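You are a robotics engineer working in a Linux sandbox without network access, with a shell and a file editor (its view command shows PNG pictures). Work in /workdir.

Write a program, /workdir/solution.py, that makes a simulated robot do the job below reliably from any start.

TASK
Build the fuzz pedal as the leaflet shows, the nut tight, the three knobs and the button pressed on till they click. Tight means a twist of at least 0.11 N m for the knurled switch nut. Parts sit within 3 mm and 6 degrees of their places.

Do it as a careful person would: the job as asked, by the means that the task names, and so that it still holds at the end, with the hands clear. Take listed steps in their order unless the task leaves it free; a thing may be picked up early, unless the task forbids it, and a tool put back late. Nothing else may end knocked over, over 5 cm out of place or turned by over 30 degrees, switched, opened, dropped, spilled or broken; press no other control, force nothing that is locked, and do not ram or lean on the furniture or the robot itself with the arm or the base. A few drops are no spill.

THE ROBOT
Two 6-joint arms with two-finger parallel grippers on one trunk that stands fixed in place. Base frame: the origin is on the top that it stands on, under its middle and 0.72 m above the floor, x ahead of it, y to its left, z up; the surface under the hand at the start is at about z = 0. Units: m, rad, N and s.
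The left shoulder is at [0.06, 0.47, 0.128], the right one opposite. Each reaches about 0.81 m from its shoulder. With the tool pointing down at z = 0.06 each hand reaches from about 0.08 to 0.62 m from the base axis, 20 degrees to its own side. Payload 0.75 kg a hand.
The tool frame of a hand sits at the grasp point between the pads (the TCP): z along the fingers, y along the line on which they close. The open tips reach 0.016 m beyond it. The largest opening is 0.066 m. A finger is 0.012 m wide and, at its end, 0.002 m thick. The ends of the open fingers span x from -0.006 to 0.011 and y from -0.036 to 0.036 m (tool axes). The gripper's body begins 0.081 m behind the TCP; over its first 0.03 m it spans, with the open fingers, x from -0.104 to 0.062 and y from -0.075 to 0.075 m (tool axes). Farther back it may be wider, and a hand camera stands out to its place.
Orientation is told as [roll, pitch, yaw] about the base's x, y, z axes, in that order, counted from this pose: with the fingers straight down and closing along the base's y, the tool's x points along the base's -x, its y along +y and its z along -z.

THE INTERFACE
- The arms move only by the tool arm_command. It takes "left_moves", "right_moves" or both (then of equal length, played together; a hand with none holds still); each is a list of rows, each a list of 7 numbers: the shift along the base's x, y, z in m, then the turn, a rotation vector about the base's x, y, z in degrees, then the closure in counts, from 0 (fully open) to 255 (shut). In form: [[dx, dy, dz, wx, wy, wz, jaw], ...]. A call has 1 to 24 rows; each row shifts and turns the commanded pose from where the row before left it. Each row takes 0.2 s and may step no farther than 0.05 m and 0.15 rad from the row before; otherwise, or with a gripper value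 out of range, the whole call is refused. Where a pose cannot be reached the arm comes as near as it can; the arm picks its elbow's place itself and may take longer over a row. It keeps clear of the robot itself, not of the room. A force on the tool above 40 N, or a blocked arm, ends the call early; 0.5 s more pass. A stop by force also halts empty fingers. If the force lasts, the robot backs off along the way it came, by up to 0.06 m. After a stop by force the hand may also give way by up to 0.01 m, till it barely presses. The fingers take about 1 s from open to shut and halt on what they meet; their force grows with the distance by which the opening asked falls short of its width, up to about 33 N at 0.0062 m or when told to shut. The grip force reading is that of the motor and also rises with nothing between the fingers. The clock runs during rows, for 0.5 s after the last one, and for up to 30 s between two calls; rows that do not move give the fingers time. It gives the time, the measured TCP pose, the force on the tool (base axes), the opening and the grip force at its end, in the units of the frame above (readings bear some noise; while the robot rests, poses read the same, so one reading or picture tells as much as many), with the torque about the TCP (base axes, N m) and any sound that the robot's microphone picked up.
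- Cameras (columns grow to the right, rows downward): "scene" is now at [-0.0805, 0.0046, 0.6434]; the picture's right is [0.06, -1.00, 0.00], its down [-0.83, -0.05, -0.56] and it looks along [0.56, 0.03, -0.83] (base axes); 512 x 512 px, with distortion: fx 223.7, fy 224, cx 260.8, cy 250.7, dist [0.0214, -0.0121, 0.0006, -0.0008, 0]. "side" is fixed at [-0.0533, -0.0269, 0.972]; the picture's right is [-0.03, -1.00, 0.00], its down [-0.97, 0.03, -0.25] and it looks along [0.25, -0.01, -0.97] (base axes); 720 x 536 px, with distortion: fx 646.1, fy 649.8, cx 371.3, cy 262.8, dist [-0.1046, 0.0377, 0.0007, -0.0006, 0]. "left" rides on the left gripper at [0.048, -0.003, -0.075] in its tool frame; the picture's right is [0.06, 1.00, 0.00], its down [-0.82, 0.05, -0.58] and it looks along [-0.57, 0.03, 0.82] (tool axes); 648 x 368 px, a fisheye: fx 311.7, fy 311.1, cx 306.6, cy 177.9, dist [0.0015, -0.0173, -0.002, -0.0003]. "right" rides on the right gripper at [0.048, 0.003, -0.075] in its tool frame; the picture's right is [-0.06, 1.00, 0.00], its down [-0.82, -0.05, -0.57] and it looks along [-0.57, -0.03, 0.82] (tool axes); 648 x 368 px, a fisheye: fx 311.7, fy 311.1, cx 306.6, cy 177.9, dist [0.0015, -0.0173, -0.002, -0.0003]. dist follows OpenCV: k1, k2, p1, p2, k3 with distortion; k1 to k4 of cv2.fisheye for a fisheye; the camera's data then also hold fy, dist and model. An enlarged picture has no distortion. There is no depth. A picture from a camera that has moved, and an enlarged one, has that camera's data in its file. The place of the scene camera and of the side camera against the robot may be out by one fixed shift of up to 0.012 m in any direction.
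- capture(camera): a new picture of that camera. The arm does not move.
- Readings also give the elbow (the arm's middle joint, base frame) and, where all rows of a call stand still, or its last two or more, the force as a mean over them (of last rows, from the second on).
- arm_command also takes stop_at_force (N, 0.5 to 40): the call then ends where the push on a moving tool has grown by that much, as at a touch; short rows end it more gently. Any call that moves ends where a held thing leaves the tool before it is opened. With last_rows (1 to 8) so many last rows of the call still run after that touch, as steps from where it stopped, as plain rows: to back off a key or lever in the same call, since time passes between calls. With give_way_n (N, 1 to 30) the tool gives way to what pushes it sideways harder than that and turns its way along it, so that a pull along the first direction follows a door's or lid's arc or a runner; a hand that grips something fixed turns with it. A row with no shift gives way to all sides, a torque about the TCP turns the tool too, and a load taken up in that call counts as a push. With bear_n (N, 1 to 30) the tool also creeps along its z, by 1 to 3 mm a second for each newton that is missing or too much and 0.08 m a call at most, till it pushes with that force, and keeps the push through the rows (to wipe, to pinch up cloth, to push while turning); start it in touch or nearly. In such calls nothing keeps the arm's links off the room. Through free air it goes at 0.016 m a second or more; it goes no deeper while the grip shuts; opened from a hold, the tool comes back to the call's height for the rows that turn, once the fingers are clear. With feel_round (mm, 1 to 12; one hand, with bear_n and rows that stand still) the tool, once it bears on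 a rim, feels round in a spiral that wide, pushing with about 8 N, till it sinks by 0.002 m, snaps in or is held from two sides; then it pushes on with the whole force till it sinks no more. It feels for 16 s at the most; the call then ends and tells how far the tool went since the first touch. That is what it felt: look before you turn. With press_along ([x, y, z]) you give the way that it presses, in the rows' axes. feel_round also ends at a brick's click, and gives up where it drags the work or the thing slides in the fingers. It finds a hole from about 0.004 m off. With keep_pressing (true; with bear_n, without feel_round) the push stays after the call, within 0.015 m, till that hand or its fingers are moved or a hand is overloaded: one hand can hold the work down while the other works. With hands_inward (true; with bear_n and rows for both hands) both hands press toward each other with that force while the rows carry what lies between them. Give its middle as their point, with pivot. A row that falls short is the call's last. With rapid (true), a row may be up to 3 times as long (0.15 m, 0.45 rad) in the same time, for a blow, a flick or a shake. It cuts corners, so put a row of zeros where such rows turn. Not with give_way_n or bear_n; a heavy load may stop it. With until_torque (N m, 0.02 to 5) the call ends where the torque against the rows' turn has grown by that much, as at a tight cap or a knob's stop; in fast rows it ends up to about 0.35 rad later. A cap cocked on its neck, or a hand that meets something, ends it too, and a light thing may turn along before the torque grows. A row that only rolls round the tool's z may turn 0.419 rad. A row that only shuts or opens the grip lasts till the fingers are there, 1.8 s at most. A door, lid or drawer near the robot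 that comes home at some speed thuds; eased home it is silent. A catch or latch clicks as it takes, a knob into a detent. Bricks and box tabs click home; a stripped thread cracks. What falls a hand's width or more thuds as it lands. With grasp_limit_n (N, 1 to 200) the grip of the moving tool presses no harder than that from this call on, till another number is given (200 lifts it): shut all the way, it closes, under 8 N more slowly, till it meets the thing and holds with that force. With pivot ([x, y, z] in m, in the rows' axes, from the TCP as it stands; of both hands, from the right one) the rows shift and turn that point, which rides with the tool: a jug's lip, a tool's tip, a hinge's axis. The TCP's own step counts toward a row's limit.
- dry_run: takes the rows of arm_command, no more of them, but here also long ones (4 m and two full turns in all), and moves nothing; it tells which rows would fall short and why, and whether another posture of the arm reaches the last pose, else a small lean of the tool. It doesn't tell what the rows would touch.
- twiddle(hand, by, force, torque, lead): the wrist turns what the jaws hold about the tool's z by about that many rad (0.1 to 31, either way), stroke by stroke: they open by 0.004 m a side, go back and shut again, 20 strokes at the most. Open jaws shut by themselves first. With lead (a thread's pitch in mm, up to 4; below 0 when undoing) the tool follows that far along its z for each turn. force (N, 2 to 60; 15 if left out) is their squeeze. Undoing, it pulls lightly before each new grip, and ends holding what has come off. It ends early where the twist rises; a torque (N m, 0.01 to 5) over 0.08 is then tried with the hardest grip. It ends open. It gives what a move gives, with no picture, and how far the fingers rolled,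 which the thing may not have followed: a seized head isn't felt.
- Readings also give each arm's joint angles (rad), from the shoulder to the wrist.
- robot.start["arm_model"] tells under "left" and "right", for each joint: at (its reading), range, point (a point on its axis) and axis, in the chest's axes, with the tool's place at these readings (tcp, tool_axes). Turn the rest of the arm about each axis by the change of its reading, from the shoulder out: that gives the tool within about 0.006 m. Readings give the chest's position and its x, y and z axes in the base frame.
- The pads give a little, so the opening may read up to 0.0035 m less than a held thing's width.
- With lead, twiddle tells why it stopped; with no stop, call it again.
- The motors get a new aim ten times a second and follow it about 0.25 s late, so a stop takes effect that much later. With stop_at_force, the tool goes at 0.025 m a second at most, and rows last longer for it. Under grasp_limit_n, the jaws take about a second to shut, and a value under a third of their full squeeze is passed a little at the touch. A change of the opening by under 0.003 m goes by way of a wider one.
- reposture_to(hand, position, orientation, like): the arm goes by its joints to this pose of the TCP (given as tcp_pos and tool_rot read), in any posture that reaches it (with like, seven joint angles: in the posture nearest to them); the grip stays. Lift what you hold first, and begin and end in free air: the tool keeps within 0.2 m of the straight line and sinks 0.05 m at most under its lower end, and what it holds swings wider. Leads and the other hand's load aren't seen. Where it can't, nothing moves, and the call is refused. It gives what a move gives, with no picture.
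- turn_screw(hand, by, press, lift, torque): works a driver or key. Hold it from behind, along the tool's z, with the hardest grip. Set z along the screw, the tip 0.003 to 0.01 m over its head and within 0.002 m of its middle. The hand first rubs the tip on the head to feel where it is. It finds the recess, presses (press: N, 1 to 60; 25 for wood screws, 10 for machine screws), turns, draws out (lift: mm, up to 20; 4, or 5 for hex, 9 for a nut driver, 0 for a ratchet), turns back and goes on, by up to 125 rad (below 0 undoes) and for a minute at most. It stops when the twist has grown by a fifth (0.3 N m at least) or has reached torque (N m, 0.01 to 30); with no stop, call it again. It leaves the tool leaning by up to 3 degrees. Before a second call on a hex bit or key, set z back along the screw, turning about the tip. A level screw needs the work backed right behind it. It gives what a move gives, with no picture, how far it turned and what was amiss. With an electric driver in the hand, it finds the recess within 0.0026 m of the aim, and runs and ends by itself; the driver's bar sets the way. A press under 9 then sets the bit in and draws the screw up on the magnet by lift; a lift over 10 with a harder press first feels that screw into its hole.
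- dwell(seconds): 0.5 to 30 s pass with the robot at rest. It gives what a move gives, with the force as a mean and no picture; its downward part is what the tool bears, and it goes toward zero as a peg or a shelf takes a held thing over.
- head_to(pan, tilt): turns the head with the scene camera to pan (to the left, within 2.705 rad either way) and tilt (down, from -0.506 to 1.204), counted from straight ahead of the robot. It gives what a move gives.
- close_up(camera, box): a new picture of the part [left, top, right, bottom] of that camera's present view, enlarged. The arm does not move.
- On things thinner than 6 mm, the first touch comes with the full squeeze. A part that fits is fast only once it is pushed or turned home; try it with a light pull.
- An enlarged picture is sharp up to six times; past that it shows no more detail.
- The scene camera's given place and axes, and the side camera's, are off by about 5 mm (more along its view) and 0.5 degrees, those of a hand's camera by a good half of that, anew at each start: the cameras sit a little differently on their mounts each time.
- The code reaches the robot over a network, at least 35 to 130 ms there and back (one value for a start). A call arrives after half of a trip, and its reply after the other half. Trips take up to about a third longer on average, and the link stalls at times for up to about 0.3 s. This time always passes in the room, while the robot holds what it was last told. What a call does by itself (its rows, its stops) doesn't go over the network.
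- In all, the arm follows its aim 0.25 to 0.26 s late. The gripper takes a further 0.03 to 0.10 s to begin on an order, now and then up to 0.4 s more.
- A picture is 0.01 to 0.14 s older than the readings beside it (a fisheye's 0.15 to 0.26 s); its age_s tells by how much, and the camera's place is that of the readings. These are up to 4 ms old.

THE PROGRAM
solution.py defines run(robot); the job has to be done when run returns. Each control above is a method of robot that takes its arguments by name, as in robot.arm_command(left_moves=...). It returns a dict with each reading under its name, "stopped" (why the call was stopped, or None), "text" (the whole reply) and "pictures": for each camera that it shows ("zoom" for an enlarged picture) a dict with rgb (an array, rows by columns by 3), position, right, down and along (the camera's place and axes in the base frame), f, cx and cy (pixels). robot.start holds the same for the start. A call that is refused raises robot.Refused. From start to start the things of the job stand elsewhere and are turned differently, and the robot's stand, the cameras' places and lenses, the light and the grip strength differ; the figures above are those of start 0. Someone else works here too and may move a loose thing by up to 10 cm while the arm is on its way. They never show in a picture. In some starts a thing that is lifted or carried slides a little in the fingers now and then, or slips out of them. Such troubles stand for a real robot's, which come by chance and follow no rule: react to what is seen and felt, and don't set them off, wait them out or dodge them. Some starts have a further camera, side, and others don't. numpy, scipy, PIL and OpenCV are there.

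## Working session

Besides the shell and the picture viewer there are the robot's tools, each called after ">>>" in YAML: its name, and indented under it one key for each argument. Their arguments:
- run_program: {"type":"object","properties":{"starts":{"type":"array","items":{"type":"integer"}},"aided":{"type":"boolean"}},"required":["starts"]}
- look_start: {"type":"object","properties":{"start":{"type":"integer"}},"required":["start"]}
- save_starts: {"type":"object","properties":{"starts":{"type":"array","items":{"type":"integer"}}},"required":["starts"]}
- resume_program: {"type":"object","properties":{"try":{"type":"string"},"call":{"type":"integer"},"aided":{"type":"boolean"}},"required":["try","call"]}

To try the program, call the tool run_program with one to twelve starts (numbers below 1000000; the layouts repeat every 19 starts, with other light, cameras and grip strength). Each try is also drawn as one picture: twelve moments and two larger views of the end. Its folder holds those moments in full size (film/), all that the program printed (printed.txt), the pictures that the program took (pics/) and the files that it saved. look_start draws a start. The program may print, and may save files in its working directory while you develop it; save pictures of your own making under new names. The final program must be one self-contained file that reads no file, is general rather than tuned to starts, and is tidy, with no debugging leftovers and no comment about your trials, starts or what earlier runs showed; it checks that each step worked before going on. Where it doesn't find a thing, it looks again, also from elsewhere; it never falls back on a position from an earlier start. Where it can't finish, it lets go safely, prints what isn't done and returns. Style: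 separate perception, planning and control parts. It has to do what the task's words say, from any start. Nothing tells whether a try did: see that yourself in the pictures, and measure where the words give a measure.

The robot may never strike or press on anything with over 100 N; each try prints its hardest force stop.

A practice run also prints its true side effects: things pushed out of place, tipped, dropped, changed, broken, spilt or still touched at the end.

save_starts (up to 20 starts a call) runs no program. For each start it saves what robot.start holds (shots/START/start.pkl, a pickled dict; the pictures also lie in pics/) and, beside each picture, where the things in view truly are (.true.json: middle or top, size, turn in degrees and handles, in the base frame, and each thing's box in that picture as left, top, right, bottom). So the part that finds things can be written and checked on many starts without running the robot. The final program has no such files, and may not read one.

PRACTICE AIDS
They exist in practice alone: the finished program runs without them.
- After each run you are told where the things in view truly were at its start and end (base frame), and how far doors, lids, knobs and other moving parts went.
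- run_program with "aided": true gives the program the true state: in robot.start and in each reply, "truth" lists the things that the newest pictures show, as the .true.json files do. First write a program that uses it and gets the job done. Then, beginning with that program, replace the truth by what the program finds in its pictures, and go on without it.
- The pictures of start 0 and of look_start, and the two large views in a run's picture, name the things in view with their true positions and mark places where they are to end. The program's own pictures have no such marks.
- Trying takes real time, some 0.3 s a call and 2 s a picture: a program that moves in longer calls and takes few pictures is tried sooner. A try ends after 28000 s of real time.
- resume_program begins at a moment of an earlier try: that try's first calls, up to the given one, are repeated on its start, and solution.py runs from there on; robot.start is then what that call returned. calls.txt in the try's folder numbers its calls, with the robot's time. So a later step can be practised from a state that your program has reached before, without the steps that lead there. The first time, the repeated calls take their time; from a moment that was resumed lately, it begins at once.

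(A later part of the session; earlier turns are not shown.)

```bash
cd /workdir && sed -n 340,680p src/80_steps.py
```

```text
        arm, belief = self.use(grasp.hand), self.belief
        planned = belief.pose(name) @ grasp.tool

        def tool(back):
            change = offset(planned, belief.pose(name) @ grasp.tool)
            if np.linalg.norm(change[:3]) > 0.025 or np.linalg.norm(change[3:]) > 25 * DEG:
                raise Trouble(f"the {PARTS[name].label} does not lie as it seemed to")
            return backed(belief.pose(name) @ grasp.tool, back)

        arm.opening = grasp.opening
        clear = 0.024 - apply(inverse(grasp.tool), belief.shapes[name].corners())[:, 2].min()
        arm.travel(tool(clear + 0.01))
        self.inspect(name)
        arm.settle(tool(clear), 1.2 * MM, 4 * MM, 1.5 * DEG)
        arm.glide(tool(0.002))
        self.watch(name)
        arm.settle(tool(0), 1.0 * MM, 1.3 * MM, 1.2 * DEG, tries=5)
        arm.set_jaws(0)
        if abs(arm.width - grasp.width + 1) > 3.5:
            arm.opening = grasp.opening
            raise self.forget(name, "is not well between the fingers")
        arm.held_width, arm.has_clicked = arm.width, False
        belief.attach(name, arm.hand)
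        belief.loosen(name, spread(1.0 * MM, 3 * DEG))
        arm.withdraw(0.04 * EZ)

    def deliver(self, name):
        """Take the carried part to its seat or, where this grip does not allow that, to a free place."""
        arm, belief = self.arm, self.belief
        goals = self.goals(name) if self.watch(name) else []
        in_part = belief.pose(arm.hand, name)
        _, goal = choose_goal(Room(belief), belief.true_chain(arm.hand), in_part, round(arm.width), goals, {})
        if goal is None:
            self.set_down(name, self.as_it_hangs(name))
        elif goal.is_seat:
            self.insert(name, yaw_of(inverse(self.seat(name)) @ goal.frame))
        else:
            self.set_down(name, goal.frame)

    def as_it_hangs(self, name):
        """The pose in which the carried part, or a fingertip, meets the mat at a free place under an upright hand."""
        tool = pose(free_places(self.belief, name, 1)[0].frame[:3, 3], ready_pose(self.arm.hand)[:3, :3])
        lowest = apply(tool, self.arm.balls()[:, :3])[:, 2].min()
        return shifted(tool, -lowest * EZ) @ self.belief.pose(name, self.arm.hand)

    def holding_at(self, frame, height):
        """The tool pose that holds the carried part this high over a pose."""
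        return shifted(frame, height * EZ) @ inverse(self.belief.pose(self.arm.load, self.arm.hand))

    def height_over(self, frame):
        return self.belief.pose(self.arm.load)[2, 3] - frame[2, 3]

    def lower(self, frame, lowest):
        """Bring the carried part down in short steps, to this height or a click; returns False if it is held up."""
        arm, stalls = self.arm, 0
        for _ in range(16):
            height = self.height_over(frame)
            if height < lowest + 1 * MM or arm.has_clicked:
                return True
            if stalls > 1:
                break
            arm.glide(self.holding_at(frame, max(height - 3.5 * MM, lowest - 0.5 * MM)))
            stalls += (height - self.height_over(frame) < 2 * MM) * int(max(arm.push, 0) / arm.TOUCH)
        return False

    def release(self, name, parent):
        arm = self.arm
        arm.ease()
        arm.set_jaws(min(arm.width + 7, FULL_OPENING))
        self.belief.attach(name, parent)
        arm.withdraw(-0.045 * arm.tool[:3, 2])

    def set_down(self, name, frame, anyhow=False):
        self.arm.travel(self.holding_at(frame, 0.035))
        self.watch(name)
        self.arm.glide(self.holding_at(frame, 0.01))
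        self.lower(frame, -0.015)
        if self.height_over(frame) > 8 * MM and not anyhow:
            self.survey_due = True
            raise Trouble(f"something lies where the {PARTS[name].label} was to go")
        self.release(name, None)
        self.belief.loosen(name, spread(2 * MM, 5 * DEG))
        self.belief.shapes[name] = plain_shape(name)
        self.survey.rough.add(name)
        self.inspect(name)

    # ---- fitting

    def insert(self, name, turn):
        """Line the carried part up over its seat, turned so about its axis, and lower it home."""
        arm, part = self.arm, PARTS[name]

        def seat():
            return self.seat(name) @ pose(rotation=rot(turn * EZ))

        first = part.stops[0][0] * MM
        hover = self.holding_at(seat(), max(first + 0.016, 0.07 - part.seat[2] * MM))
        if name == "shell":     # from straight above it would hide the pedal from the camera
            aside = 0.075 * hover[:3, 1] * np.sign(hover[:2, 1] @ (arm.chain.points[0] - hover[:3, 3])[:2])
            arm.travel(*(shifted(hover, side * aside + rise * EZ) for rise in (0, 0.025) for side in (1, -1)))
        else:
            arm.travel(hover)
        self.find_pedal(name)
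        self.watch(name)
        if name == "shell":
            arm.travel(self.holding_at(seat(), 0.066))
        self.nut_ways, arm.has_clicked = [], False
        for _ in range(4):
            arm.glide(self.holding_at(seat(), first + 0.002))
            if all(self.line_up(name, seat, *stop) for stop in np.array(part.stops) * MM) and self.bring_home(name, seat):
                self.release(name, "base")
                self.check_seat(name)
                return
            arm.withdraw((first + 0.014 - self.height_over(seat())) * EZ)
            self.check_hold(name, seat)
        raise Trouble(f"the {part.label} does not go on")

    def check_hold(self, name, seat):
        self.watch_pedal(name)
        if not self.watch(name) or lean_cost(self.holding_at(seat(), 0)) > 4:
            raise Trouble(f"the {PARTS[name].label} has shifted in the fingers")

    def line_up(self, name, seat, height, tolerance):
        """Hold the carried part this high over its seat, as both are seen from there; returns False if it is held up."""
        if not self.lower(seat(), height + 1 * MM):
            return False
        for _ in range(1 if tolerance > 0.5 * MM else 6):
            self.check_hold(name, seat)
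            if self.arm.settle(self.holding_at(seat(), height), tolerance, 2 * MM, 1.2 * DEG, tries=6):
                break
        return True

    def bring_home(self, name, seat):
        """Lower the lined-up part, feeling round where it is held up; returns whether it may be let go."""
        arm = self.arm
        if name in RINGS:
            return True
        if not self.lower(seat(), 4 * MM) and name in ("shell", *CLICKING):
            arm.bear(8, feel_round=3)
        if not arm.has_clicked:
            if not self.watch(name) or self.misfit(name)[2] > 5 * DEG:
                return False        # it has caught on something, or has turned in the fingers
            self.lower(seat(), -8 * MM)
        if name == "battery":
            return self.slide_into_bay(seat)
        if name == "shell" and self.watch(name) and self.height_over(seat()) > 2 * MM:
            arm.bear(8, feel_round=2)       # it stands on one of the base's ribs
        if name in CLICKING and not arm.has_clicked and self.height_over(seat()) < 5 * MM:
            arm.bear(12)
        return (name in CLICKING and arm.has_clicked) or (self.watch(name) and self.height_over(seat()) < 2.5 * MM)

    def slide_into_bay(self, seat):
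        """Push the battery toward the middle of its bay till it is off the ribs and well centred; returns whether it is."""
        for _ in range(4):
            self.arm.ease()
            self.check_hold("battery", seat)
            aside, above, _ = self.misfit("battery")
            if aside < 1.6 * MM and above < 1.5 * MM:
                return True
            self.arm.settle(self.holding_at(seat(), above), 0.4 * MM, 2 * MM, 1.2 * DEG, tries=4)
            self.lower(seat(), 0.0)
        return False

    def misfit(self, name):
        """How far a part is beside its seat, above it, and turned from it."""
        between = inverse(self.seat(name)) @ self.belief.pose(name)
        angle = tilt_of(between) if PARTS[name].round else np.linalg.norm(rotvec(between[:3, :3]))
        return np.hypot(*between[:2, 3]), between[2, 3], angle

    def take_as_placed(self, name):
        """Count a part to the pedal if it sits as it should, short of screwing or pressing it home."""
        aside, above, angle = self.misfit(name)
        highest = {"nut": 7.5, **dict.fromkeys(CLICKING, 5)}.get(name, 1.8) * MM
        sits = (aside < (2.0 if name == "battery" else 2.6) * MM and -3 * MM < above < highest
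                and angle < (8 if PARTS[name].round else 4) * DEG)
        self.belief.attach(name, "base" if sits else None)
        if sits and name not in ("nut", *CLICKING):
            self.lies_flat(name, "base", PARTS[name].seat[2] * MM)
            self.done.add(name)
        if "shell" in self.done:
            self.belief.shapes["board"] = BARE_SHAFTS       # no more of it shows
        return sits

    def check_seat(self, name):
        """See whether a part that was let go sits as it should; if not, it counts as loose again."""
        belief = self.belief
        self.watch_pedal(name)
        if name in RINGS:
            sink = belief.pose(name)[2, 3] - self.seat(name)[2, 3] - (0.0055 if name == "nut" else 0)
            belief.restate(name, inverse(belief.pose(name)) @ shifted(belief.pose(name), -sink * EZ))
            belief.loosen(name, spread(np.array([1, 1, 4]) * MM, 4 * DEG))
        seen = self.watch(name) or (name in RINGS and self.arm.camera.find_among(name, cocked(belief.pose("base"))))
        if name in CLICKING and self.arm.has_clicked:
            self.done.add(name)
            if seen and self.misfit(name)[2] > 6 * DEG:
                self.flaws.append(f"the {PARTS[name].label} has clicked on askew")
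        elif not seen:
            raise self.forget(name, "is not to be seen on the pedal")
        elif not self.take_as_placed(name):
            print(f"the {PARTS[name].label} does not sit right; taking it up again")

    def upright_tool(self, name, height):
        """The hand that best stands upright on a part's axis with its pads at this height over the seat, and its pose."""
        tools = spun(shifted(self.seat(name), height * EZ) @ pose(rotation=DOWN), range(0, 360, 30))
        return choose_stance(self.belief, [tool @ pose(-PADS) for tool in tools], self.ROUND_NUT * (name == "nut"),
                             self.handicaps(0.5), [name, "base", "switch"])[1:]

    def press_home(self, name):
        """Press on a knob or the button with the shut fingertips till it clicks."""
        hand, tool = self.upright_tool(name, PARTS[name].shape.bounds()[1][2] + 0.005)
        arm = self.use(hand)
        arm.opening = 2
        arm.travel(backed(tool, 0.025))
        self.find_pedal(name)
        hand, tool = self.upright_tool(name, PARTS[name].shape.bounds()[1][2] + 0.005)
        arm.settle(backed(tool, 0.005))
        arm.has_clicked = False
        for force in (8, 15, 25):
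            arm.send([], still=12, bear_n=force)
            if arm.has_clicked:
                self.done.add(name)
                break
        arm.opening = 40
        arm.withdraw(0.035 * EZ)
        self.find_pedal(name)
        if arm.has_clicked or (self.watch(name) and self.misfit(name)[1] < 1.2 * MM):
            self.done.add(name)
        else:
            self.belief.attach(name, None)
            print(f"the {PARTS[name].label} does not click; taking it up again")

    # ---- the nut

    def nut_stance(self, height):
        """The tool pose, at the present turn of the hand, this far over a grip on the nut."""
        place = np.r_[self.seat("nut")[:2, 3], self.belief.pose("nut")[2, 3] + 0.018 + height]
        return pose(place, rot(yaw_of(self.arm.tool @ pose(rotation=DOWN)) * EZ) @ DOWN)

    def take_nut(self):
        """From above the nut, wind the wrist back and grip it; returns how high it stands over its seat."""
        arm, belief = self.arm, self.belief
        arm.wind_back()
        self.find_pedal("nut")
        belief.loosen("nut", spread(np.array([0, 0, 1]) * MM, 0))
        if not self.watch("nut"):
            raise Trouble("the nut is not to be seen")
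        if self.misfit("nut")[1] < 6.5 * MM:    # it is round the bush
            centred = seat_of("nut") @ pose(rotation=rot(yaw_of(belief.local["nut"]) * EZ))
            belief.observe("nut", "base", centred, np.diag(np.array([1, 1, 0, 0, 0, 0]) / (0.2 * MM) ** 2))
        arm.settle(self.nut_stance(0.01), 2 * MM, 8 * MM, 2 * DEG)
        arm.glide(self.nut_stance(0.001))
        self.watch("nut")
        arm.settle(self.nut_stance(0), 0.8 * MM, 1.0 * MM, 1.0 * DEG, tries=6)
        arm.set_jaws(0)
        if not self.grips_nut():
            raise Trouble("the nut is not well between the fingers")
        return self.misfit("nut")[1]

    def grips_nut(self):
        return abs(self.arm.width - PARTS["nut"].grips[0].width + 1.5) < 2.5

    def leave_nut(self):
        """Open the fingers and lift them over the nut."""
        arm = self.arm
        arm.ease()
        arm.set_jaws(self.ROUND_NUT)
        arm.glide(shifted(arm.tool, 0.014 * EZ))

    def screw_nut(self):
        """Run the nut down its thread and tighten it.

        Rubbing can pass for the twist of a tight nut, and the gap under it is too fine to go by
        alone. So it counts as tight only when it has been given more turns than the gap had room
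        for and has then held fast in three strokes running, or has been given far more.
        """
        hand, tool = self.upright_tool("nut", 0.016)
        arm = self.use(hand)
        arm.opening = self.ROUND_NUT
        arm.travel(backed(tool, 0.025))
        for _ in range(20):
            gap = self.take_nut()
            if gap > 1.5 * MM or not self.nut_ways:
                self.nut_ways = [*self.nut_ways[-2:], gap]
            way = np.median(self.nut_ways)
            if way > 1.0 * MM:
                angle = min(5.4, 2 * np.pi * (way - 0.3 * MM) / self.PITCH)
                arm.roll(angle, bear_n=3)
            else:
                angle = self.tighten()
            self.nut_ways = [way - self.PITCH * angle / (2 * np.pi) for way in self.nut_ways]
            self.short_strokes = self.short_strokes + 1 if angle < 1.6 else 0
            self.leave_nut()
            if np.median(self.nut_ways) < (-0.6 if self.short_strokes >= 3 else -1.6) * MM:
                self.done.add("nut")
                arm.withdraw(0.03 * EZ)
                self.find_pedal("nut")
                return
        raise Trouble("the nut does not run down")

    def tighten(self):
        """One stroke in short steps, bearing down so that the pedal stays put; returns its angle.

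        It ends early where the twist stays high, the pads roll off the nut or the pedal turns along.
        """
        arm, step = self.arm, 0.3
        bearing = {"bear_n": self.bearing, "keep_pressing": True, "press_along": arm.square_push().tolist()}
        arm.send([], still=8, **bearing)
        twists = [0.0]
        while len(twists) < 15:
            before = arm.tool
            stopped = arm.roll(step, 0.06, **bearing)
            twists.append(arm.torque[2])
            walked = len(twists) > 2 and np.hypot(*(arm.tool - before)[:2, 3]) > 2 * MM
            lasting = np.mean(twists[-2:])
            if stopped or walked or not self.grips_nut() or lasting > 0.34:
                break
            if lasting > 0.15 and arm.camera.turn_of("shell") > 8 * DEG:
                self.bearing = min(self.bearing + 4, 28)
                break
        if self.grips_nut():
            arm.send([], still=3, bear_n=2, press_along=bearing["press_along"])
        return step * (len(twists) - 1)


def run(robot):
    job = Job(robot)
    try:
        job.build()
    except Exception as error:      # whatever it is, the hand still has to let go
        print(f"stopped by {error!r}")
    job.let_go()
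    left_over = job.flaws + [PARTS[name].label for name in job.remaining()]
    print("not done: " + ", ".join(left_over) if left_over else "the pedal is built")
```

```bash
cd /workdir && cat src/40_survey.py src/45_eyes.py
```

```text
# ======================================================================================
# Perception: the table as the scene camera sees it
# ======================================================================================

# Redness, blueness and brightness against the green mat (logarithms), and how much each may differ.
COLOURS = {
    "mat": ((0, 0, -0.2), (0.06, 0.06, 0.6)),
    "tray": ((0.05, 0.19, 0), (0.04, 0.045, 0.3)),
    "base": ((0.15, 0.1, 0.15), (0.06, 0.045, 0.7)),
    "battery": ((0.22, -0.8, 0.35), (0.14, 0.4, 0.4)),
    "board": ((-0.37, -0.26, -0.7), (0.19, 0.17, 0.9)),
    "shell": ((0.68, -0.7, 0), (0.17, 0.25, 0.5)),
    "washer": ((0.11, 0.11, 0.5), (0.07, 0.06, 0.35)),
    "nut": ((0.14, 0.075, 0), (0.1, 0.045, 0.6)),
    "red": ((1.15, 0, -0.8), (0.3, 0.15, 0.6)),
    "cream": ((0.15, -0.04, 0.4), (0.08, 0.06, 0.3)),
    "blue": ((-0.22, 0.55, -0.3), (0.15, 0.15, 0.4)),
    "button": ((0.56, 0.8, -0.9), (0.15, 0.15, 0.8)),
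}
PALE = ("base", "washer", "cream")
FEET = ("left foot", "right foot", "post's foot")


def tones(light):
    return np.stack([light[..., 0] - light[..., 1], light[..., 2] - light[..., 1], light[..., 1]], -1)


def along_sight(camera, point, height):
    """The place at this height that shows in the camera where the point does."""
    eye = camera[:3, 3]
    return eye + (point - eye) * (eye[2] - height) / (eye[2] - point[2])


class TableMap:
    """Pictures laid flat on the table, in colours relative to the mat; rows run along x, columns along y."""

    CELL, LOW, SIZE, HEIGHT = 1.0 * MM, np.array([-0.07, -0.5]), (640, 1040), 8 * MM

    def __init__(self, views, camera):
        self.views, self.camera = views, camera
        cells = self.place(np.indices(self.SIZE).reshape(2, -1).T)
        in_camera = apply(inverse(camera), cells)
        light, inset = np.zeros((*self.SIZE, 3), np.float32), np.zeros(self.SIZE)
        for view in views:
            pixels = view.project(in_camera).reshape(*self.SIZE, 2).astype(np.float32)
            depth = np.minimum(pixels, view.size - 1 - pixels).min(2)
            colours = cv2.remap(np.log(view.rgb.astype(np.float32) + 10), pixels, None, cv2.INTER_LINEAR)
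            light[depth > inset], inset = colours[depth > inset], np.maximum(inset, depth)
        self.known = inset > 0
        light = cv2.GaussianBlur(light, (0, 0), 0.8)
        self.colour = self.against_mat(light)
        self.white = np.median((self.colour - tones(light))[self.known], 0)
        self.glaring = light.max(2) > np.log(190)

    def place(self, cells):
        cells = np.atleast_2d(cells)
        return np.c_[self.LOW + cells * self.CELL, np.full(len(cells), self.HEIGHT)]

    def cells(self, points):
        """Where points above the table show in the map."""
        eye = self.camera[:3, 3]
        flat = eye[:2] + (points[:, :2] - eye[:2]) * (eye[2] - self.HEIGHT) / (eye[2] - points[:, 2:])
        return (flat - self.LOW) / self.CELL

    def against_mat(self, light):
        """Redness, blueness and brightness (as logarithms) less those of the mat nearby."""
        colour = tones(light)
        coarse, known = colour[::4, ::4], self.known[::4, ::4]
        greenness = -coarse[..., :2].sum(2)
        usual = np.median(coarse[known & (greenness > np.percentile(greenness[known], 50))], 0)
        mat = np.broadcast_to(usual, coarse.shape)
        for tolerance, reach in (((0.07, 0.07, 0.6), 20), ((0.045, 0.045, 0.35), 12)):
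            weight = cv2.erode((known & np.all(np.abs(coarse - mat) < tolerance, 2)).astype(np.float32), np.ones((3, 3)))
            mat = ((cv2.GaussianBlur(coarse * weight[..., None], (0, 0), reach) + 1e-3 * mat)
                   / (cv2.GaussianBlur(weight, (0, 0), reach)[..., None] + 1e-3))
        return colour - cv2.resize(mat.astype(np.float32), self.SIZE[::-1])

    def likeness(self, name, leeway=1):
        """How well each cell suits a thing's colour; a pale thing that glares may be bleached to white."""
        usual, tolerance = np.float32(COLOURS[name])
        error = (self.colour - usual) / tolerance
        if name in PALE:
            bleach = (self.white - usual) / tolerance * np.float32([1, 1, 0])
            error -= (self.glaring * np.clip(error @ bleach / (bleach @ bleach + 1e-6), 0, 1))[..., None] * bleach
        like = self.known * np.exp(-0.25 * ((error / leeway) ** 2).sum(2) ** 2)
        return like if leeway == 1 else like * (1 - self.likeness("mat")) * (1 - self.likeness("tray"))

    def covered(self, shape, frame, rim=2):
        """The cells in which a thing shows, with a rim of so many cells."""
        mask = np.zeros(self.SIZE, np.uint8)
        for corners in shape.pieces:
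            cells = self.cells(np.minimum(apply(frame, corners), (1, 1, 0.3)))
            cv2.fillConvexPoly(mask, cv2.convexHull(np.int32(cells[:, ::-1])), 1)
        return cv2.dilate(mask, np.ones((2 * rim + 1,) * 2)) > 0

    def spots(self, name, free, leeway):
        """The likeliest places of a part, by colour and size, in the free cells: (likeness, point)."""
        like = self.likeness(name, leeway) * free
        size = np.ptp(PARTS[name].shape.corners(), axis=0)[:2].min() / self.CELL
        if name in LARGE:
            response = cv2.GaussianBlur(like, (0, 0), 0.3 * size)
        else:
            radius = np.hypot(*np.mgrid[-22:23, -22:23]) / (size / 2)
            body = (radius < 1) & (radius > 0.6 * (name in RINGS))
            rest = ~body & (np.abs(radius - 1.2) > 0.2) & (radius < 1.8)
            response = cv2.filter2D(like, -1, np.float32(body / body.sum() - rest / rest.sum()))
        peaks = np.argwhere((response == cv2.dilate(response, np.ones((25, 25)))) & (response > 0.08) & free)
        strengths = response[tuple(peaks.T)]
        return [(strengths[k], self.place(peaks[k])[0]) for k in np.argsort(-strengths)[:4]]

    def trays(self):
        """The middle, turn and size (mm) of each grey tray."""
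        grey = cv2.morphologyEx(np.uint8(self.likeness("tray") > 0.4), cv2.MORPH_OPEN, np.ones((7, 7)))
        for outline in cv2.findContours(grey, cv2.RETR_EXTERNAL, cv2.CHAIN_APPROX_SIMPLE)[0]:
            if cv2.contourArea(outline) > 5000:
                middle, size, turn = cv2.minAreaRect(outline[:, 0, ::-1].copy())
                yield self.place(np.array(middle))[0], turn * DEG, np.array(size) + 8

    def back_edge(self):
        """How far ahead the mat is free: up to the leaflets, or else as far as the map goes."""
        share = (self.likeness("mat") > 0.3)[:, 480:900].mean(1)
        covered = np.flatnonzero((share < 0.12) & (np.arange(len(share)) > 380))
        return self.place(np.array([covered[0] if len(covered) else len(share), 520]))[0]

    def view_of(self, point):
        """The picture that has the point farthest from its border."""
        seen = apply(inverse(self.camera), [point])
        return max(self.views, key=lambda view: np.minimum(view.project(seen), view.size - view.project(seen)).min())

    def raised(self, point, height):
        return along_sight(self.camera, point, height)


class Survey:
    """Finds things on the table, mainly with the scene camera, and enters them in the belief."""

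    NAME = "scene camera"

    def __init__(self, robot, belief, mistaken=()):
        self.robot, self.belief = robot, belief
        robot.head_to(pan=0.0, tilt=1.1)
        self.whole = View(robot.capture(camera="scene")["pictures"]["scene"])
        belief.place(self.NAME, None, self.whole.frame, spread(8 * MM, 0.5 * DEG))
        self.mistaken = list(mistaken)      # (name, place) of finds that a closer look did not bear out
        self.rough = set()                  # the parts that no hand's camera has seen yet

    def picture(self, points):
        """An enlarged picture that takes in these points."""
        pixels = self.whole.project(apply(inverse(self.whole.frame), points))
        box = np.clip([pixels.min(0), pixels.max(0)], 0, self.whole.size - 1)
        return View(self.robot.close_up(camera="scene", box=[int(edge) for edge in box.ravel()])["pictures"]["zoom"])

    def table_map(self):
        views = [self.picture([(x, y + side, 0) for x in xs for side in (-0.17, 0.17)])
                 for xs in ((-0.06, 0.3), (0.22, 0.6)) for y in (-0.33, -0.1, 0.13, 0.36)]
        return TableMap(views, self.belief.pose(self.NAME))

    def enter(self, name, shape, frame, covariance, camera, height_doubt):
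        """Enter a thing as seen from a camera, whose errors it shares; its distance follows from its height."""
        seen = inverse(self.belief.pose(camera)) @ frame
        sight = np.r_[unit(seen[:3, :3].T @ seen[:3, 3]), 0, 0, 0]
        self.belief.shapes[name] = shape
        self.belief.place(name, camera, seen, covariance + 0.1 ** 2 * np.outer(sight, sight))
        self.belief.attach(name, None)
        self.belief.observe_height(name, frame, height_doubt)

    def furnish(self, table):
        """Enter what stays where it is: the trays, the leaflets and the microphone."""
        close = spread(1 * MM, 0.01 * DEG)
        for k, (middle, turn, size) in enumerate(table.trays()):
            self.enter(f"tray {k}", tray_shape(*size), pose(middle * (1, 1, 0), rot(turn * EZ)), close, self.NAME, 1 * MM)
        edge = table.raised(table.back_edge(), 0.0)
        self.enter("leaflets", leaflet_shape(), pose(edge), close, self.NAME, 1 * MM)
        self.find_microphone([edge[0] - 0.03], 14)

    def find_microphone(self, distances, margin, least=-1):
        """Enter the microphone, which hangs about this far ahead, with so many millimetres of room round it."""
        view = self.picture([(x + more, y, z) for x in distances for more in (-0.07, 0.03)
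                             for y in (-0.35, 0.35) for z in (0.15, 0.4)])
        camera, shape = self.belief.pose(self.NAME), microphone_shape()
        tried = [slide(view, shape, inverse(camera) @ pose((x, y, 0)), 0.035 * view.f / 0.6, 0)
                 for x in distances for y in np.arange(-0.32, 0.33, 0.04)]
        score, seen = max(tried, key=lambda entry: entry[0])
        if score > least:
            spot = along_sight(camera, apply(camera @ seen, shape.middle()), shape.middle()[2]) * (1, 1, 0)
            spot[0] -= np.clip(spot[0] - max(distances), 0.012, 0.04)       # its distance is unsure, and nearer is safer
            keep_out = pillar((24 + margin, 226 - margin, 480))
            self.enter("microphone", keep_out, pose(spot), spread(1 * MM, 0.01 * DEG), self.NAME, 1 * MM)

    def floor_under(self, table, point, name):
        """The height of what a part lies on if it shows at this point of the map: mat, tray or shell."""
        heights = np.arange(40, 0, -1) * MM
        sight = np.array([table.raised(point, height) for height in heights])
        inside = [shape.distance(apply(inverse(self.belief.pose(other)), sight)) < 0.5 * MM
                  for other, shape in self.belief.shapes.items()
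                  if other.startswith("tray") or (other == "shell" and name in SMALL)]
        return max([0.0, *heights[np.any(inside, 0)]]) if inside else 0.0

    def free_cells(self, table, name, taken):
        """Where the map can show this part rather than one of the things named."""
        free = np.ones(table.SIZE, bool)
        for other in (*FEET, "leaflets", *taken):
            if other != name and other in self.belief.shapes:
                rim = 16 if other in FEET and name in SMALL else 2
                free &= ~table.covered(self.belief.shapes[other], self.belief.pose(other), rim)
        return free

    def mistakes_at(self, name, point):
        return sum(other == name and np.hypot(*(place - point)[:2]) < 0.025 for other, place in self.mistaken)

    def fit_at(self, table, name, point):
        """The best fit of a part's edges at a spot of the map, however it is turned there."""
        shape, view, back = plain_shape(name), table.view_of(point), inverse(table.camera)
        floor = self.floor_under(table, point, name) * (0.5 if name in LARGE else 2 if name == "washer" else 1)
        shows_at = {"base": 5 * MM, "board": 5 * MM}.get(name, 1.5 * shape.middle()[2])
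        frame = pose(table.raised(point, floor + shows_at) * (1, 1, 0) + floor * EZ)
        tilt = {"base": 0.5, "shell": 4}.get(name, 7)
        covariance = spread(3 * MM, np.array([tilt, tilt, 3]) * DEG)
        if name in LARGE:
            candidates = [back @ turned for turned in spun(frame, range(0, 360, 8))]
            fit = best_of(view, shape, candidates, 0.3 * np.ptp(shape.corners(), axis=0).max(), covariance)
        else:
            fit = locate(view, shape, back @ frame, covariance, keep=1)
        found = table.camera @ fit.seen if name in LARGE or fit.score > 0.5 else frame
        if name in (*SMALL, "battery"):     # its tilt cannot be told from so far away
            found = pose(apply(found, shape.middle()) - shape.middle(), rot(yaw_of(found) * EZ))
        return fit.score, pose(table.raised(found[:3, 3], floor), found[:3, :3])

    def fit_fallen(self, table, name, point):
        """The best fit of a part's edges at a spot of the map, whichever side it lies on there."""
        floor = self.floor_under(table, point, name)
        under = pose(table.raised(point, floor + 0.018) * (1, 1, 0) + floor * EZ)
        reach = 0.4 * np.ptp(PARTS[name].shape.corners(), axis=0).max()
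        fit = best_resting(table.view_of(point), name, inverse(table.camera) @ under, reach)
        found = table.camera @ fit.seen
        lowest = min(apply(found, np.vstack(PARTS[name].shape.pieces)), key=lambda corner: corner[2])
        return fit.score, shifted(found, table.raised(lowest, floor) - lowest)

    def find(self, table, name, taken, leeway=1):
        """The pose at which the map shows a part, or None; with more leeway, it may be off its colour or on its side."""
        fit_at = self.fit_fallen if name in LARGE and leeway > 1 else self.fit_at
        spots = table.spots(name, self.free_cells(table, name, taken), leeway)
        strongest = max((strength for strength, point in spots if not self.mistakes_at(name, point)), default=0)
        best = (0.6, None)
        for strength, point in spots:
            if strength > 0.5 * strongest or name in SMALL:
                score, frame = fit_at(table, name, point)
                raised = name == "washer" and frame[2, 3] > 0       # a flat washer is laid out where fingers can take it
                merit = score + strength * (1 + raised) if name in SMALL else 1.5 * score + 0.3 * strength
                best = max(best, (merit - 0.55 * self.mistakes_at(name, frame[:3, 3]), frame), key=lambda entry: entry[0])
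        return best[1]

    def update(self, table, camera=NAME):
        """Enter the loose parts and the pedal wherever they are not yet known to be."""
        belief = self.belief
        pedal = belief.riders("base")
        placed = [name for name in belief.shapes if belief.parent[name] in ("base", *HANDS)]
        for name in (*LARGE, *SMALL):
            shows = "shell" if name == "base" and "shell" in pedal else name
            if name in placed:
                continue
            taken = [other for other in (LARGE if name in LARGE else PARTS)
                     if not (name == "base" and other in ("base", *pedal)) and belief.parent.get(other) not in HANDS]
            frame = self.find(table, shows, taken)
            if frame is None and name not in belief.shapes:
                frame = self.find(table, shows, [other for other in taken if other not in LARGE])
            if frame is None and name not in belief.shapes:
                frame = self.find(table, shows, taken, leeway=2.5)
            if frame is not None:
                if name == "base":
                    frame = levelled(frame if shows == name else frame @ inverse(belief.local[shows]))
                if name not in belief.shapes or np.hypot(*(belief.pose(name) - frame)[:2, 3]) > 0.015:
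                    tilt = 1 if name == "base" else 8
                    covariance = spread(3.5 * MM, np.array([tilt, tilt, 4]) * DEG)
                    self.enter(name, plain_shape(name), frame, covariance, camera, 4 * MM)
                    self.rough.add(name)


# ======================================================================================
# Perception: looking with a hand's camera
# ======================================================================================

class HandCamera:
    """Takes enlarged pictures from one hand and works what they show into the belief."""

    def __init__(self, robot, belief, hand):
        picture = robot.start["pictures"][hand]
        self.robot, self.belief, self.hand, self.name = robot, belief, hand, hand + " camera"
        self.f, self.centre = picture["f"], np.array([picture["cx"], picture["cy"]])
        self.size = np.array(picture["rgb"].shape[1::-1])
        self.finger_sightings = 0
        mount = inverse(read_pose(robot.start, hand)) @ camera_frame(picture)
        belief.place(self.name, hand, mount, spread(3.5 * MM, 0.35 * DEG))

    def pixels(self, points):
        """Where points of the camera frame lie in the whole fisheye picture."""
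        aside = np.linalg.norm(points[:, :2], axis=1, keepdims=True)
        return self.centre + self.f * np.arctan2(aside, points[:, 2:]) * unit(points[:, :2])

    def snap(self, name):
        """A picture of as much of the thing as can be in sight, wherever it may be."""
        seen = self.belief.pose(name, self.name)
        points = self.belief.shapes[name].edges(inverse(seen)[:3, 3])[0]
        for shape, frame, margin in self.blockers(name):
            back = inverse(frame)
            open_view = ~shape.hides(apply(back @ seen, points), back[:3, 3], margin - 1.5 * MM)
            points = points[open_view] if open_view.sum() > 10 else points
        doubt = np.sqrt(np.linalg.eigvalsh(self.belief.doubt(name, self.name)[:3, :3])[-1])
        return self.picture(apply(seen, points), 3 * doubt)

    def picture(self, points, slack):
        """An enlarged picture of points of the camera frame, with this much room round them."""
        spots, slack = self.pixels(points), 8 + self.f * slack / np.linalg.norm(points.mean(0))
        limits = np.maximum(self.centre - 210, 0), np.minimum(self.centre + 210, self.size - 1)
        low, high = np.clip(spots.min(0) - slack, *limits), np.clip(spots.max(0) + slack, *limits)
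        half = np.maximum((high - low) / 2, 55)
        middle = np.clip((low + high) / 2, half, self.size - half - 1)
        return self.close_up([*(middle - half), *(middle + half)])

    def close_up(self, box):
        return View(self.robot.close_up(camera=self.hand, box=[int(edge) for edge in box])["pictures"]["zoom"])

    def blockers(self, name):
        """What may stand between the camera and the thing."""
        found = []
        place = self.belief.pose(name)[:3, 3]
        for other, shape in self.belief.shapes.items():
            if other != name and (other in PARTS or other == self.hand) and (name, other) != ("switch", "base"):
                if np.linalg.norm(self.belief.pose(other)[:3, 3] - place) < 0.2:
                    touching = {self.belief.parent[other], other} & {self.belief.parent[name], name} - {None}
                    margin = 0.8 * MM if other == self.hand else -0.2 * MM if touching else 1.0 * MM
                    found.append((shape, self.belief.pose(other, self.name), margin))
        return found

    def fit(self, view, name, change=pose()):
        """The thing's best fit in the view, sought round where it is believed to be, or round a changed pose."""
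        slopes = carried_over(change)
        covariance = 1.5 * slopes @ self.belief.doubt(name, self.name) @ slopes.T + spread(0.2 * MM, 0.3 * DEG)
        prior = self.belief.pose(name, self.name) @ change
        return locate(view, self.belief.shapes[name], prior, covariance, self.blockers(name))

    def fit_level(self, view, name):
        """The best fit of a part that stands level, as most do."""
        frame, covariance = self.belief.pose(name), spread(0.2 * MM, np.array([1.5, 1.5, 4]) * DEG)
        covariance[:3, :3] += 1.5 * self.belief.doubt(name, self.name)[:3, :3]
        prior = inverse(self.belief.pose(self.name)) @ shifted(levelled(frame), frame[2, 3] * EZ)
        return locate(view, self.belief.shapes[name], prior, covariance, self.blockers(name))

    def take_in(self, name, fit):
        """Work a fit into the belief, allowing for the model's own errors."""
        sight = fit.seen[:3, :3].T @ fit.seen[:3, 3]
        floor = spread(0.06 * MM, 0.15 * DEG)
        floor[:3, :3] += np.outer(sight, sight) * 0.003 ** 2
        information = fit.information @ np.linalg.inv(np.eye(6) + floor @ fit.information)
        self.belief.observe(name, self.name, fit.seen, information)

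    def surprise(self, name, fit):
        """The squared distance, in standard deviations, of a fit from what was believed."""
        error = offset(self.belief.pose(name, self.name), fit.seen)
        doubt = self.belief.doubt(name, self.name) + spread(0.25 * MM, 0.3 * DEG)
        return error @ np.linalg.solve(np.eye(6) + fit.information @ doubt, fit.information @ error)

    def in_sight(self, name):
        """Whether enough of a thing's edges should show for a fit."""
        seen = self.belief.pose(name, self.name)
        points, _, weights = self.belief.shapes[name].edges(inverse(seen)[:3, 3])
        open_view = ~self.belief.shapes[name].hides(points, inverse(seen)[:3, 3], -0.12 * MM)
        for shape, frame, margin in self.blockers(name):
            open_view &= ~shape.hides(apply(inverse(frame) @ seen, points), inverse(frame)[:3, 3], margin)
        return weights[open_view].sum() > 18

    def look(self, name, slacks=(spread(0, 0),), loose=None):
        """Measure a thing; returns whether it was seen.

        The thing, or the frame `loose` that it rides on, may have moved since the last look:
        `slacks` are covariances of such a move, tried in turn.
        """
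        for slack in slacks if self.in_sight(name) else ():
            self.belief.loosen(loose or name, slack)
            view = self.snap(name)
            fit = self.fit(view, name)
            if name in SHAFTS and self.shows_top(fit) and self.find_pointer(view, name, fit.seen):
                fit = self.fit(view, name)      # a knob may turn by more than a fit of its edges follows
            if fit.score > 0.5 and fit.support > 12 and self.surprise(name, fit) < 40:
                self.take_in(name, fit)
                return True
            self.belief.loosen(loose or name, -slack)
        return False

    def turn_of(self, name):
        """By how much a thing has turned about the upright since the last look; the belief stays as it is."""
        slack = spread(4 * MM, np.array([2, 2, 8]) * DEG)
        self.belief.loosen(name, slack)
        fit = self.fit(self.snap(name), name)
        self.belief.loosen(name, -slack)
        return abs(yaw_of(inverse(self.belief.pose(name, self.name)) @ fit.seen)) if fit.score > 0.5 else np.inf

    def find_among(self, name, candidates, loose=None):
        """Find a thing that has moved far, near one of these poses; the frame `loose`, if given, has slid with it."""
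        belief, shape = self.belief, self.belief.shapes[name]
        candidates = [inverse(belief.pose(self.name)) @ frame for frame in candidates]
        view = self.picture(np.vstack([apply(seen, shape.corners()) for seen in candidates]), 0.004)
        fit = best_of(view, shape, candidates, 0.008, spread(2 * MM, 5 * DEG), self.blockers(name))
        if fit.score < 0.6:
            return False
        between = belief.pose(name, loose or name)
        move = between @ inverse(belief.pose(name, self.name)) @ fit.seen @ inverse(between)
        belief.restate(loose or name, levelled(move) if loose else move)
        return self.look(name, [sliding(3) if loose else spread(1.5 * MM, 4 * DEG)], loose)

    def find_fingers(self):
        """Learn how the camera sits on the hand from the open fingers in its picture."""
        fit = self.fit(self.close_up([*(self.centre - 160), *(self.centre + 160)]), self.hand)
        if fit.score > 0.7:
            self.belief.observe(self.hand, self.name, fit.seen, fit.information)
            self.finger_sightings += 1

    def any_way_round(self, view, name):
        """The best fit of a part near its believed place, whichever side it lies on and however it is turned."""
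        shape, frame = self.belief.shapes[name], self.belief.pose(name)
        under = pose((*apply(frame, shape.middle())[:2], apply(frame, shape.corners())[:, 2].min().clip(0)))
        reach = 0.008 + 2 * np.sqrt(np.trace(self.belief.doubt(name, self.name)[:3, :3]) / 3)
        return best_resting(view, name, inverse(self.belief.pose(self.name)) @ under, reach, self.blockers(name))

    def colour_of(self, view, name, seen):
        """The knob or button whose hue a fitted part has, against that of the whole picture."""
        shape = self.belief.shapes[name]
        points = shape.middle() + 0.92 * (shape.samples[None, :, :3] - shape.middle())
        usual = np.median(tones(np.log(view.rgb[::8, ::8] + 10.0)), (0, 1))
        hues = tones(np.log(colours_at(view, seen, points) + 10))[0] - usual
        errors = np.array([np.linalg.norm((hues - COLOURS[other][0])[:, :2], axis=1) for other in CLICKING])
        votes = np.bincount(errors.argmin(0), minlength=len(CLICKING))
        return CLICKING[np.argmax(votes * [0.25 if other in PALE else 1 for other in CLICKING])]     # glare pales any colour

    def recognise(self, name):
        """A first look at a part: whether it is there, and which way round it lies."""
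        belief = self.belief
        belief.shapes[name] = plain_shape(name)
        view = self.snap(name)
        others = [self.fit(view, name, change) for change in look_alikes(name)] or [self.fit_level(view, name)]
        fit, other = self.fit(view, name), max(others, key=lambda fit: fit.merit)
        if other.merit > fit.merit + 4 * (name in LARGE):
            fit = other
        if fit.score < 0.72:
            belief.loosen(name, sliding(6))
            wider = self.snap(name)
            other = self.any_way_round(wider, name)
            if other.score > 0.6 and other.merit > fit.merit + 5:
                fit, view = other, wider
        if fit.score < 0.5 or (name in CLICKING and self.colour_of(view, name, fit.seen) != name):
            return False
        self.turn_over(name, (inverse(belief.pose(name, self.name)) @ fit.seen)[:3, :3])
        self.allow_for_move(name, fit)
        self.take_in(name, fit)
        if name in SMALL and tilt_of(belief.pose(name)) > (90 if name in RINGS else 135) * DEG:
            self.turn_over(name, rot(np.pi * EX))       # the outline is the same either way up
        if name in CLICKING and tilt_of(belief.pose(name)) < 45 * DEG:
            seen = belief.pose(name, self.name)
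            if self.shows_bore(view, seen) if name == "button" else not self.find_pointer(view, name, seen):
                self.turn_over(name, rot(np.pi * EX))   # it stands on its head
        return True

    def allow_for_move(self, name, fit):
        """Put a part that is found far from its believed place down to a move, rather than to the arm's errors."""
        shift = np.linalg.norm((self.belief.pose(name, self.name) - fit.seen)[:3, 3])
        excess = max(shift ** 2 / 3 - np.trace(self.belief.doubt(name, self.name)[:3, :3]) / 2, 0)
        tilt = 0 if name == "base" else 5
        self.belief.loosen(name, spread(np.sqrt(excess + (2 * MM) ** 2), np.array([tilt, tilt, 5]) * DEG))

    def turn_over(self, name, turn):
        self.belief.restate(name, about_middle(name, turn))

    def shows_bore(self, view, seen):
        """Whether the button has a hole in its upper end."""
        shape = Shape(0.5)
        shape.ring(0, 0, 10.8, 4.3)
        return refine(view, shape, seen, seen, spread(0.8 * MM, 0.1 * DEG), self.blockers("button")).score > 0.22

    def shows_top(self, fit):
        """Whether a fitted part stands about upright with its top in view."""
        upright = tilt_of(self.belief.pose(self.name) @ fit.seen) < 45 * DEG
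        return fit.score > 0.4 and upright and unit(fit.seen[:3, 3]) @ fit.seen[:3, 2] < -0.25

    def find_pointer(self, view, name, seen):
        """Give an upright knob its turn, from a pose that fits its outline; returns whether its top shows a pointer."""
        turn, clarity = pointer_turn(view, seen)
        if clarity > 0.06:
            turn += yaw_of(inverse(self.belief.pose(name, self.name)) @ seen)
            self.belief.restate(name, pose(rotation=rot(turn * EZ)))
            self.belief.shapes[name] = PARTS[name].shape
        return clarity > 0.06
```

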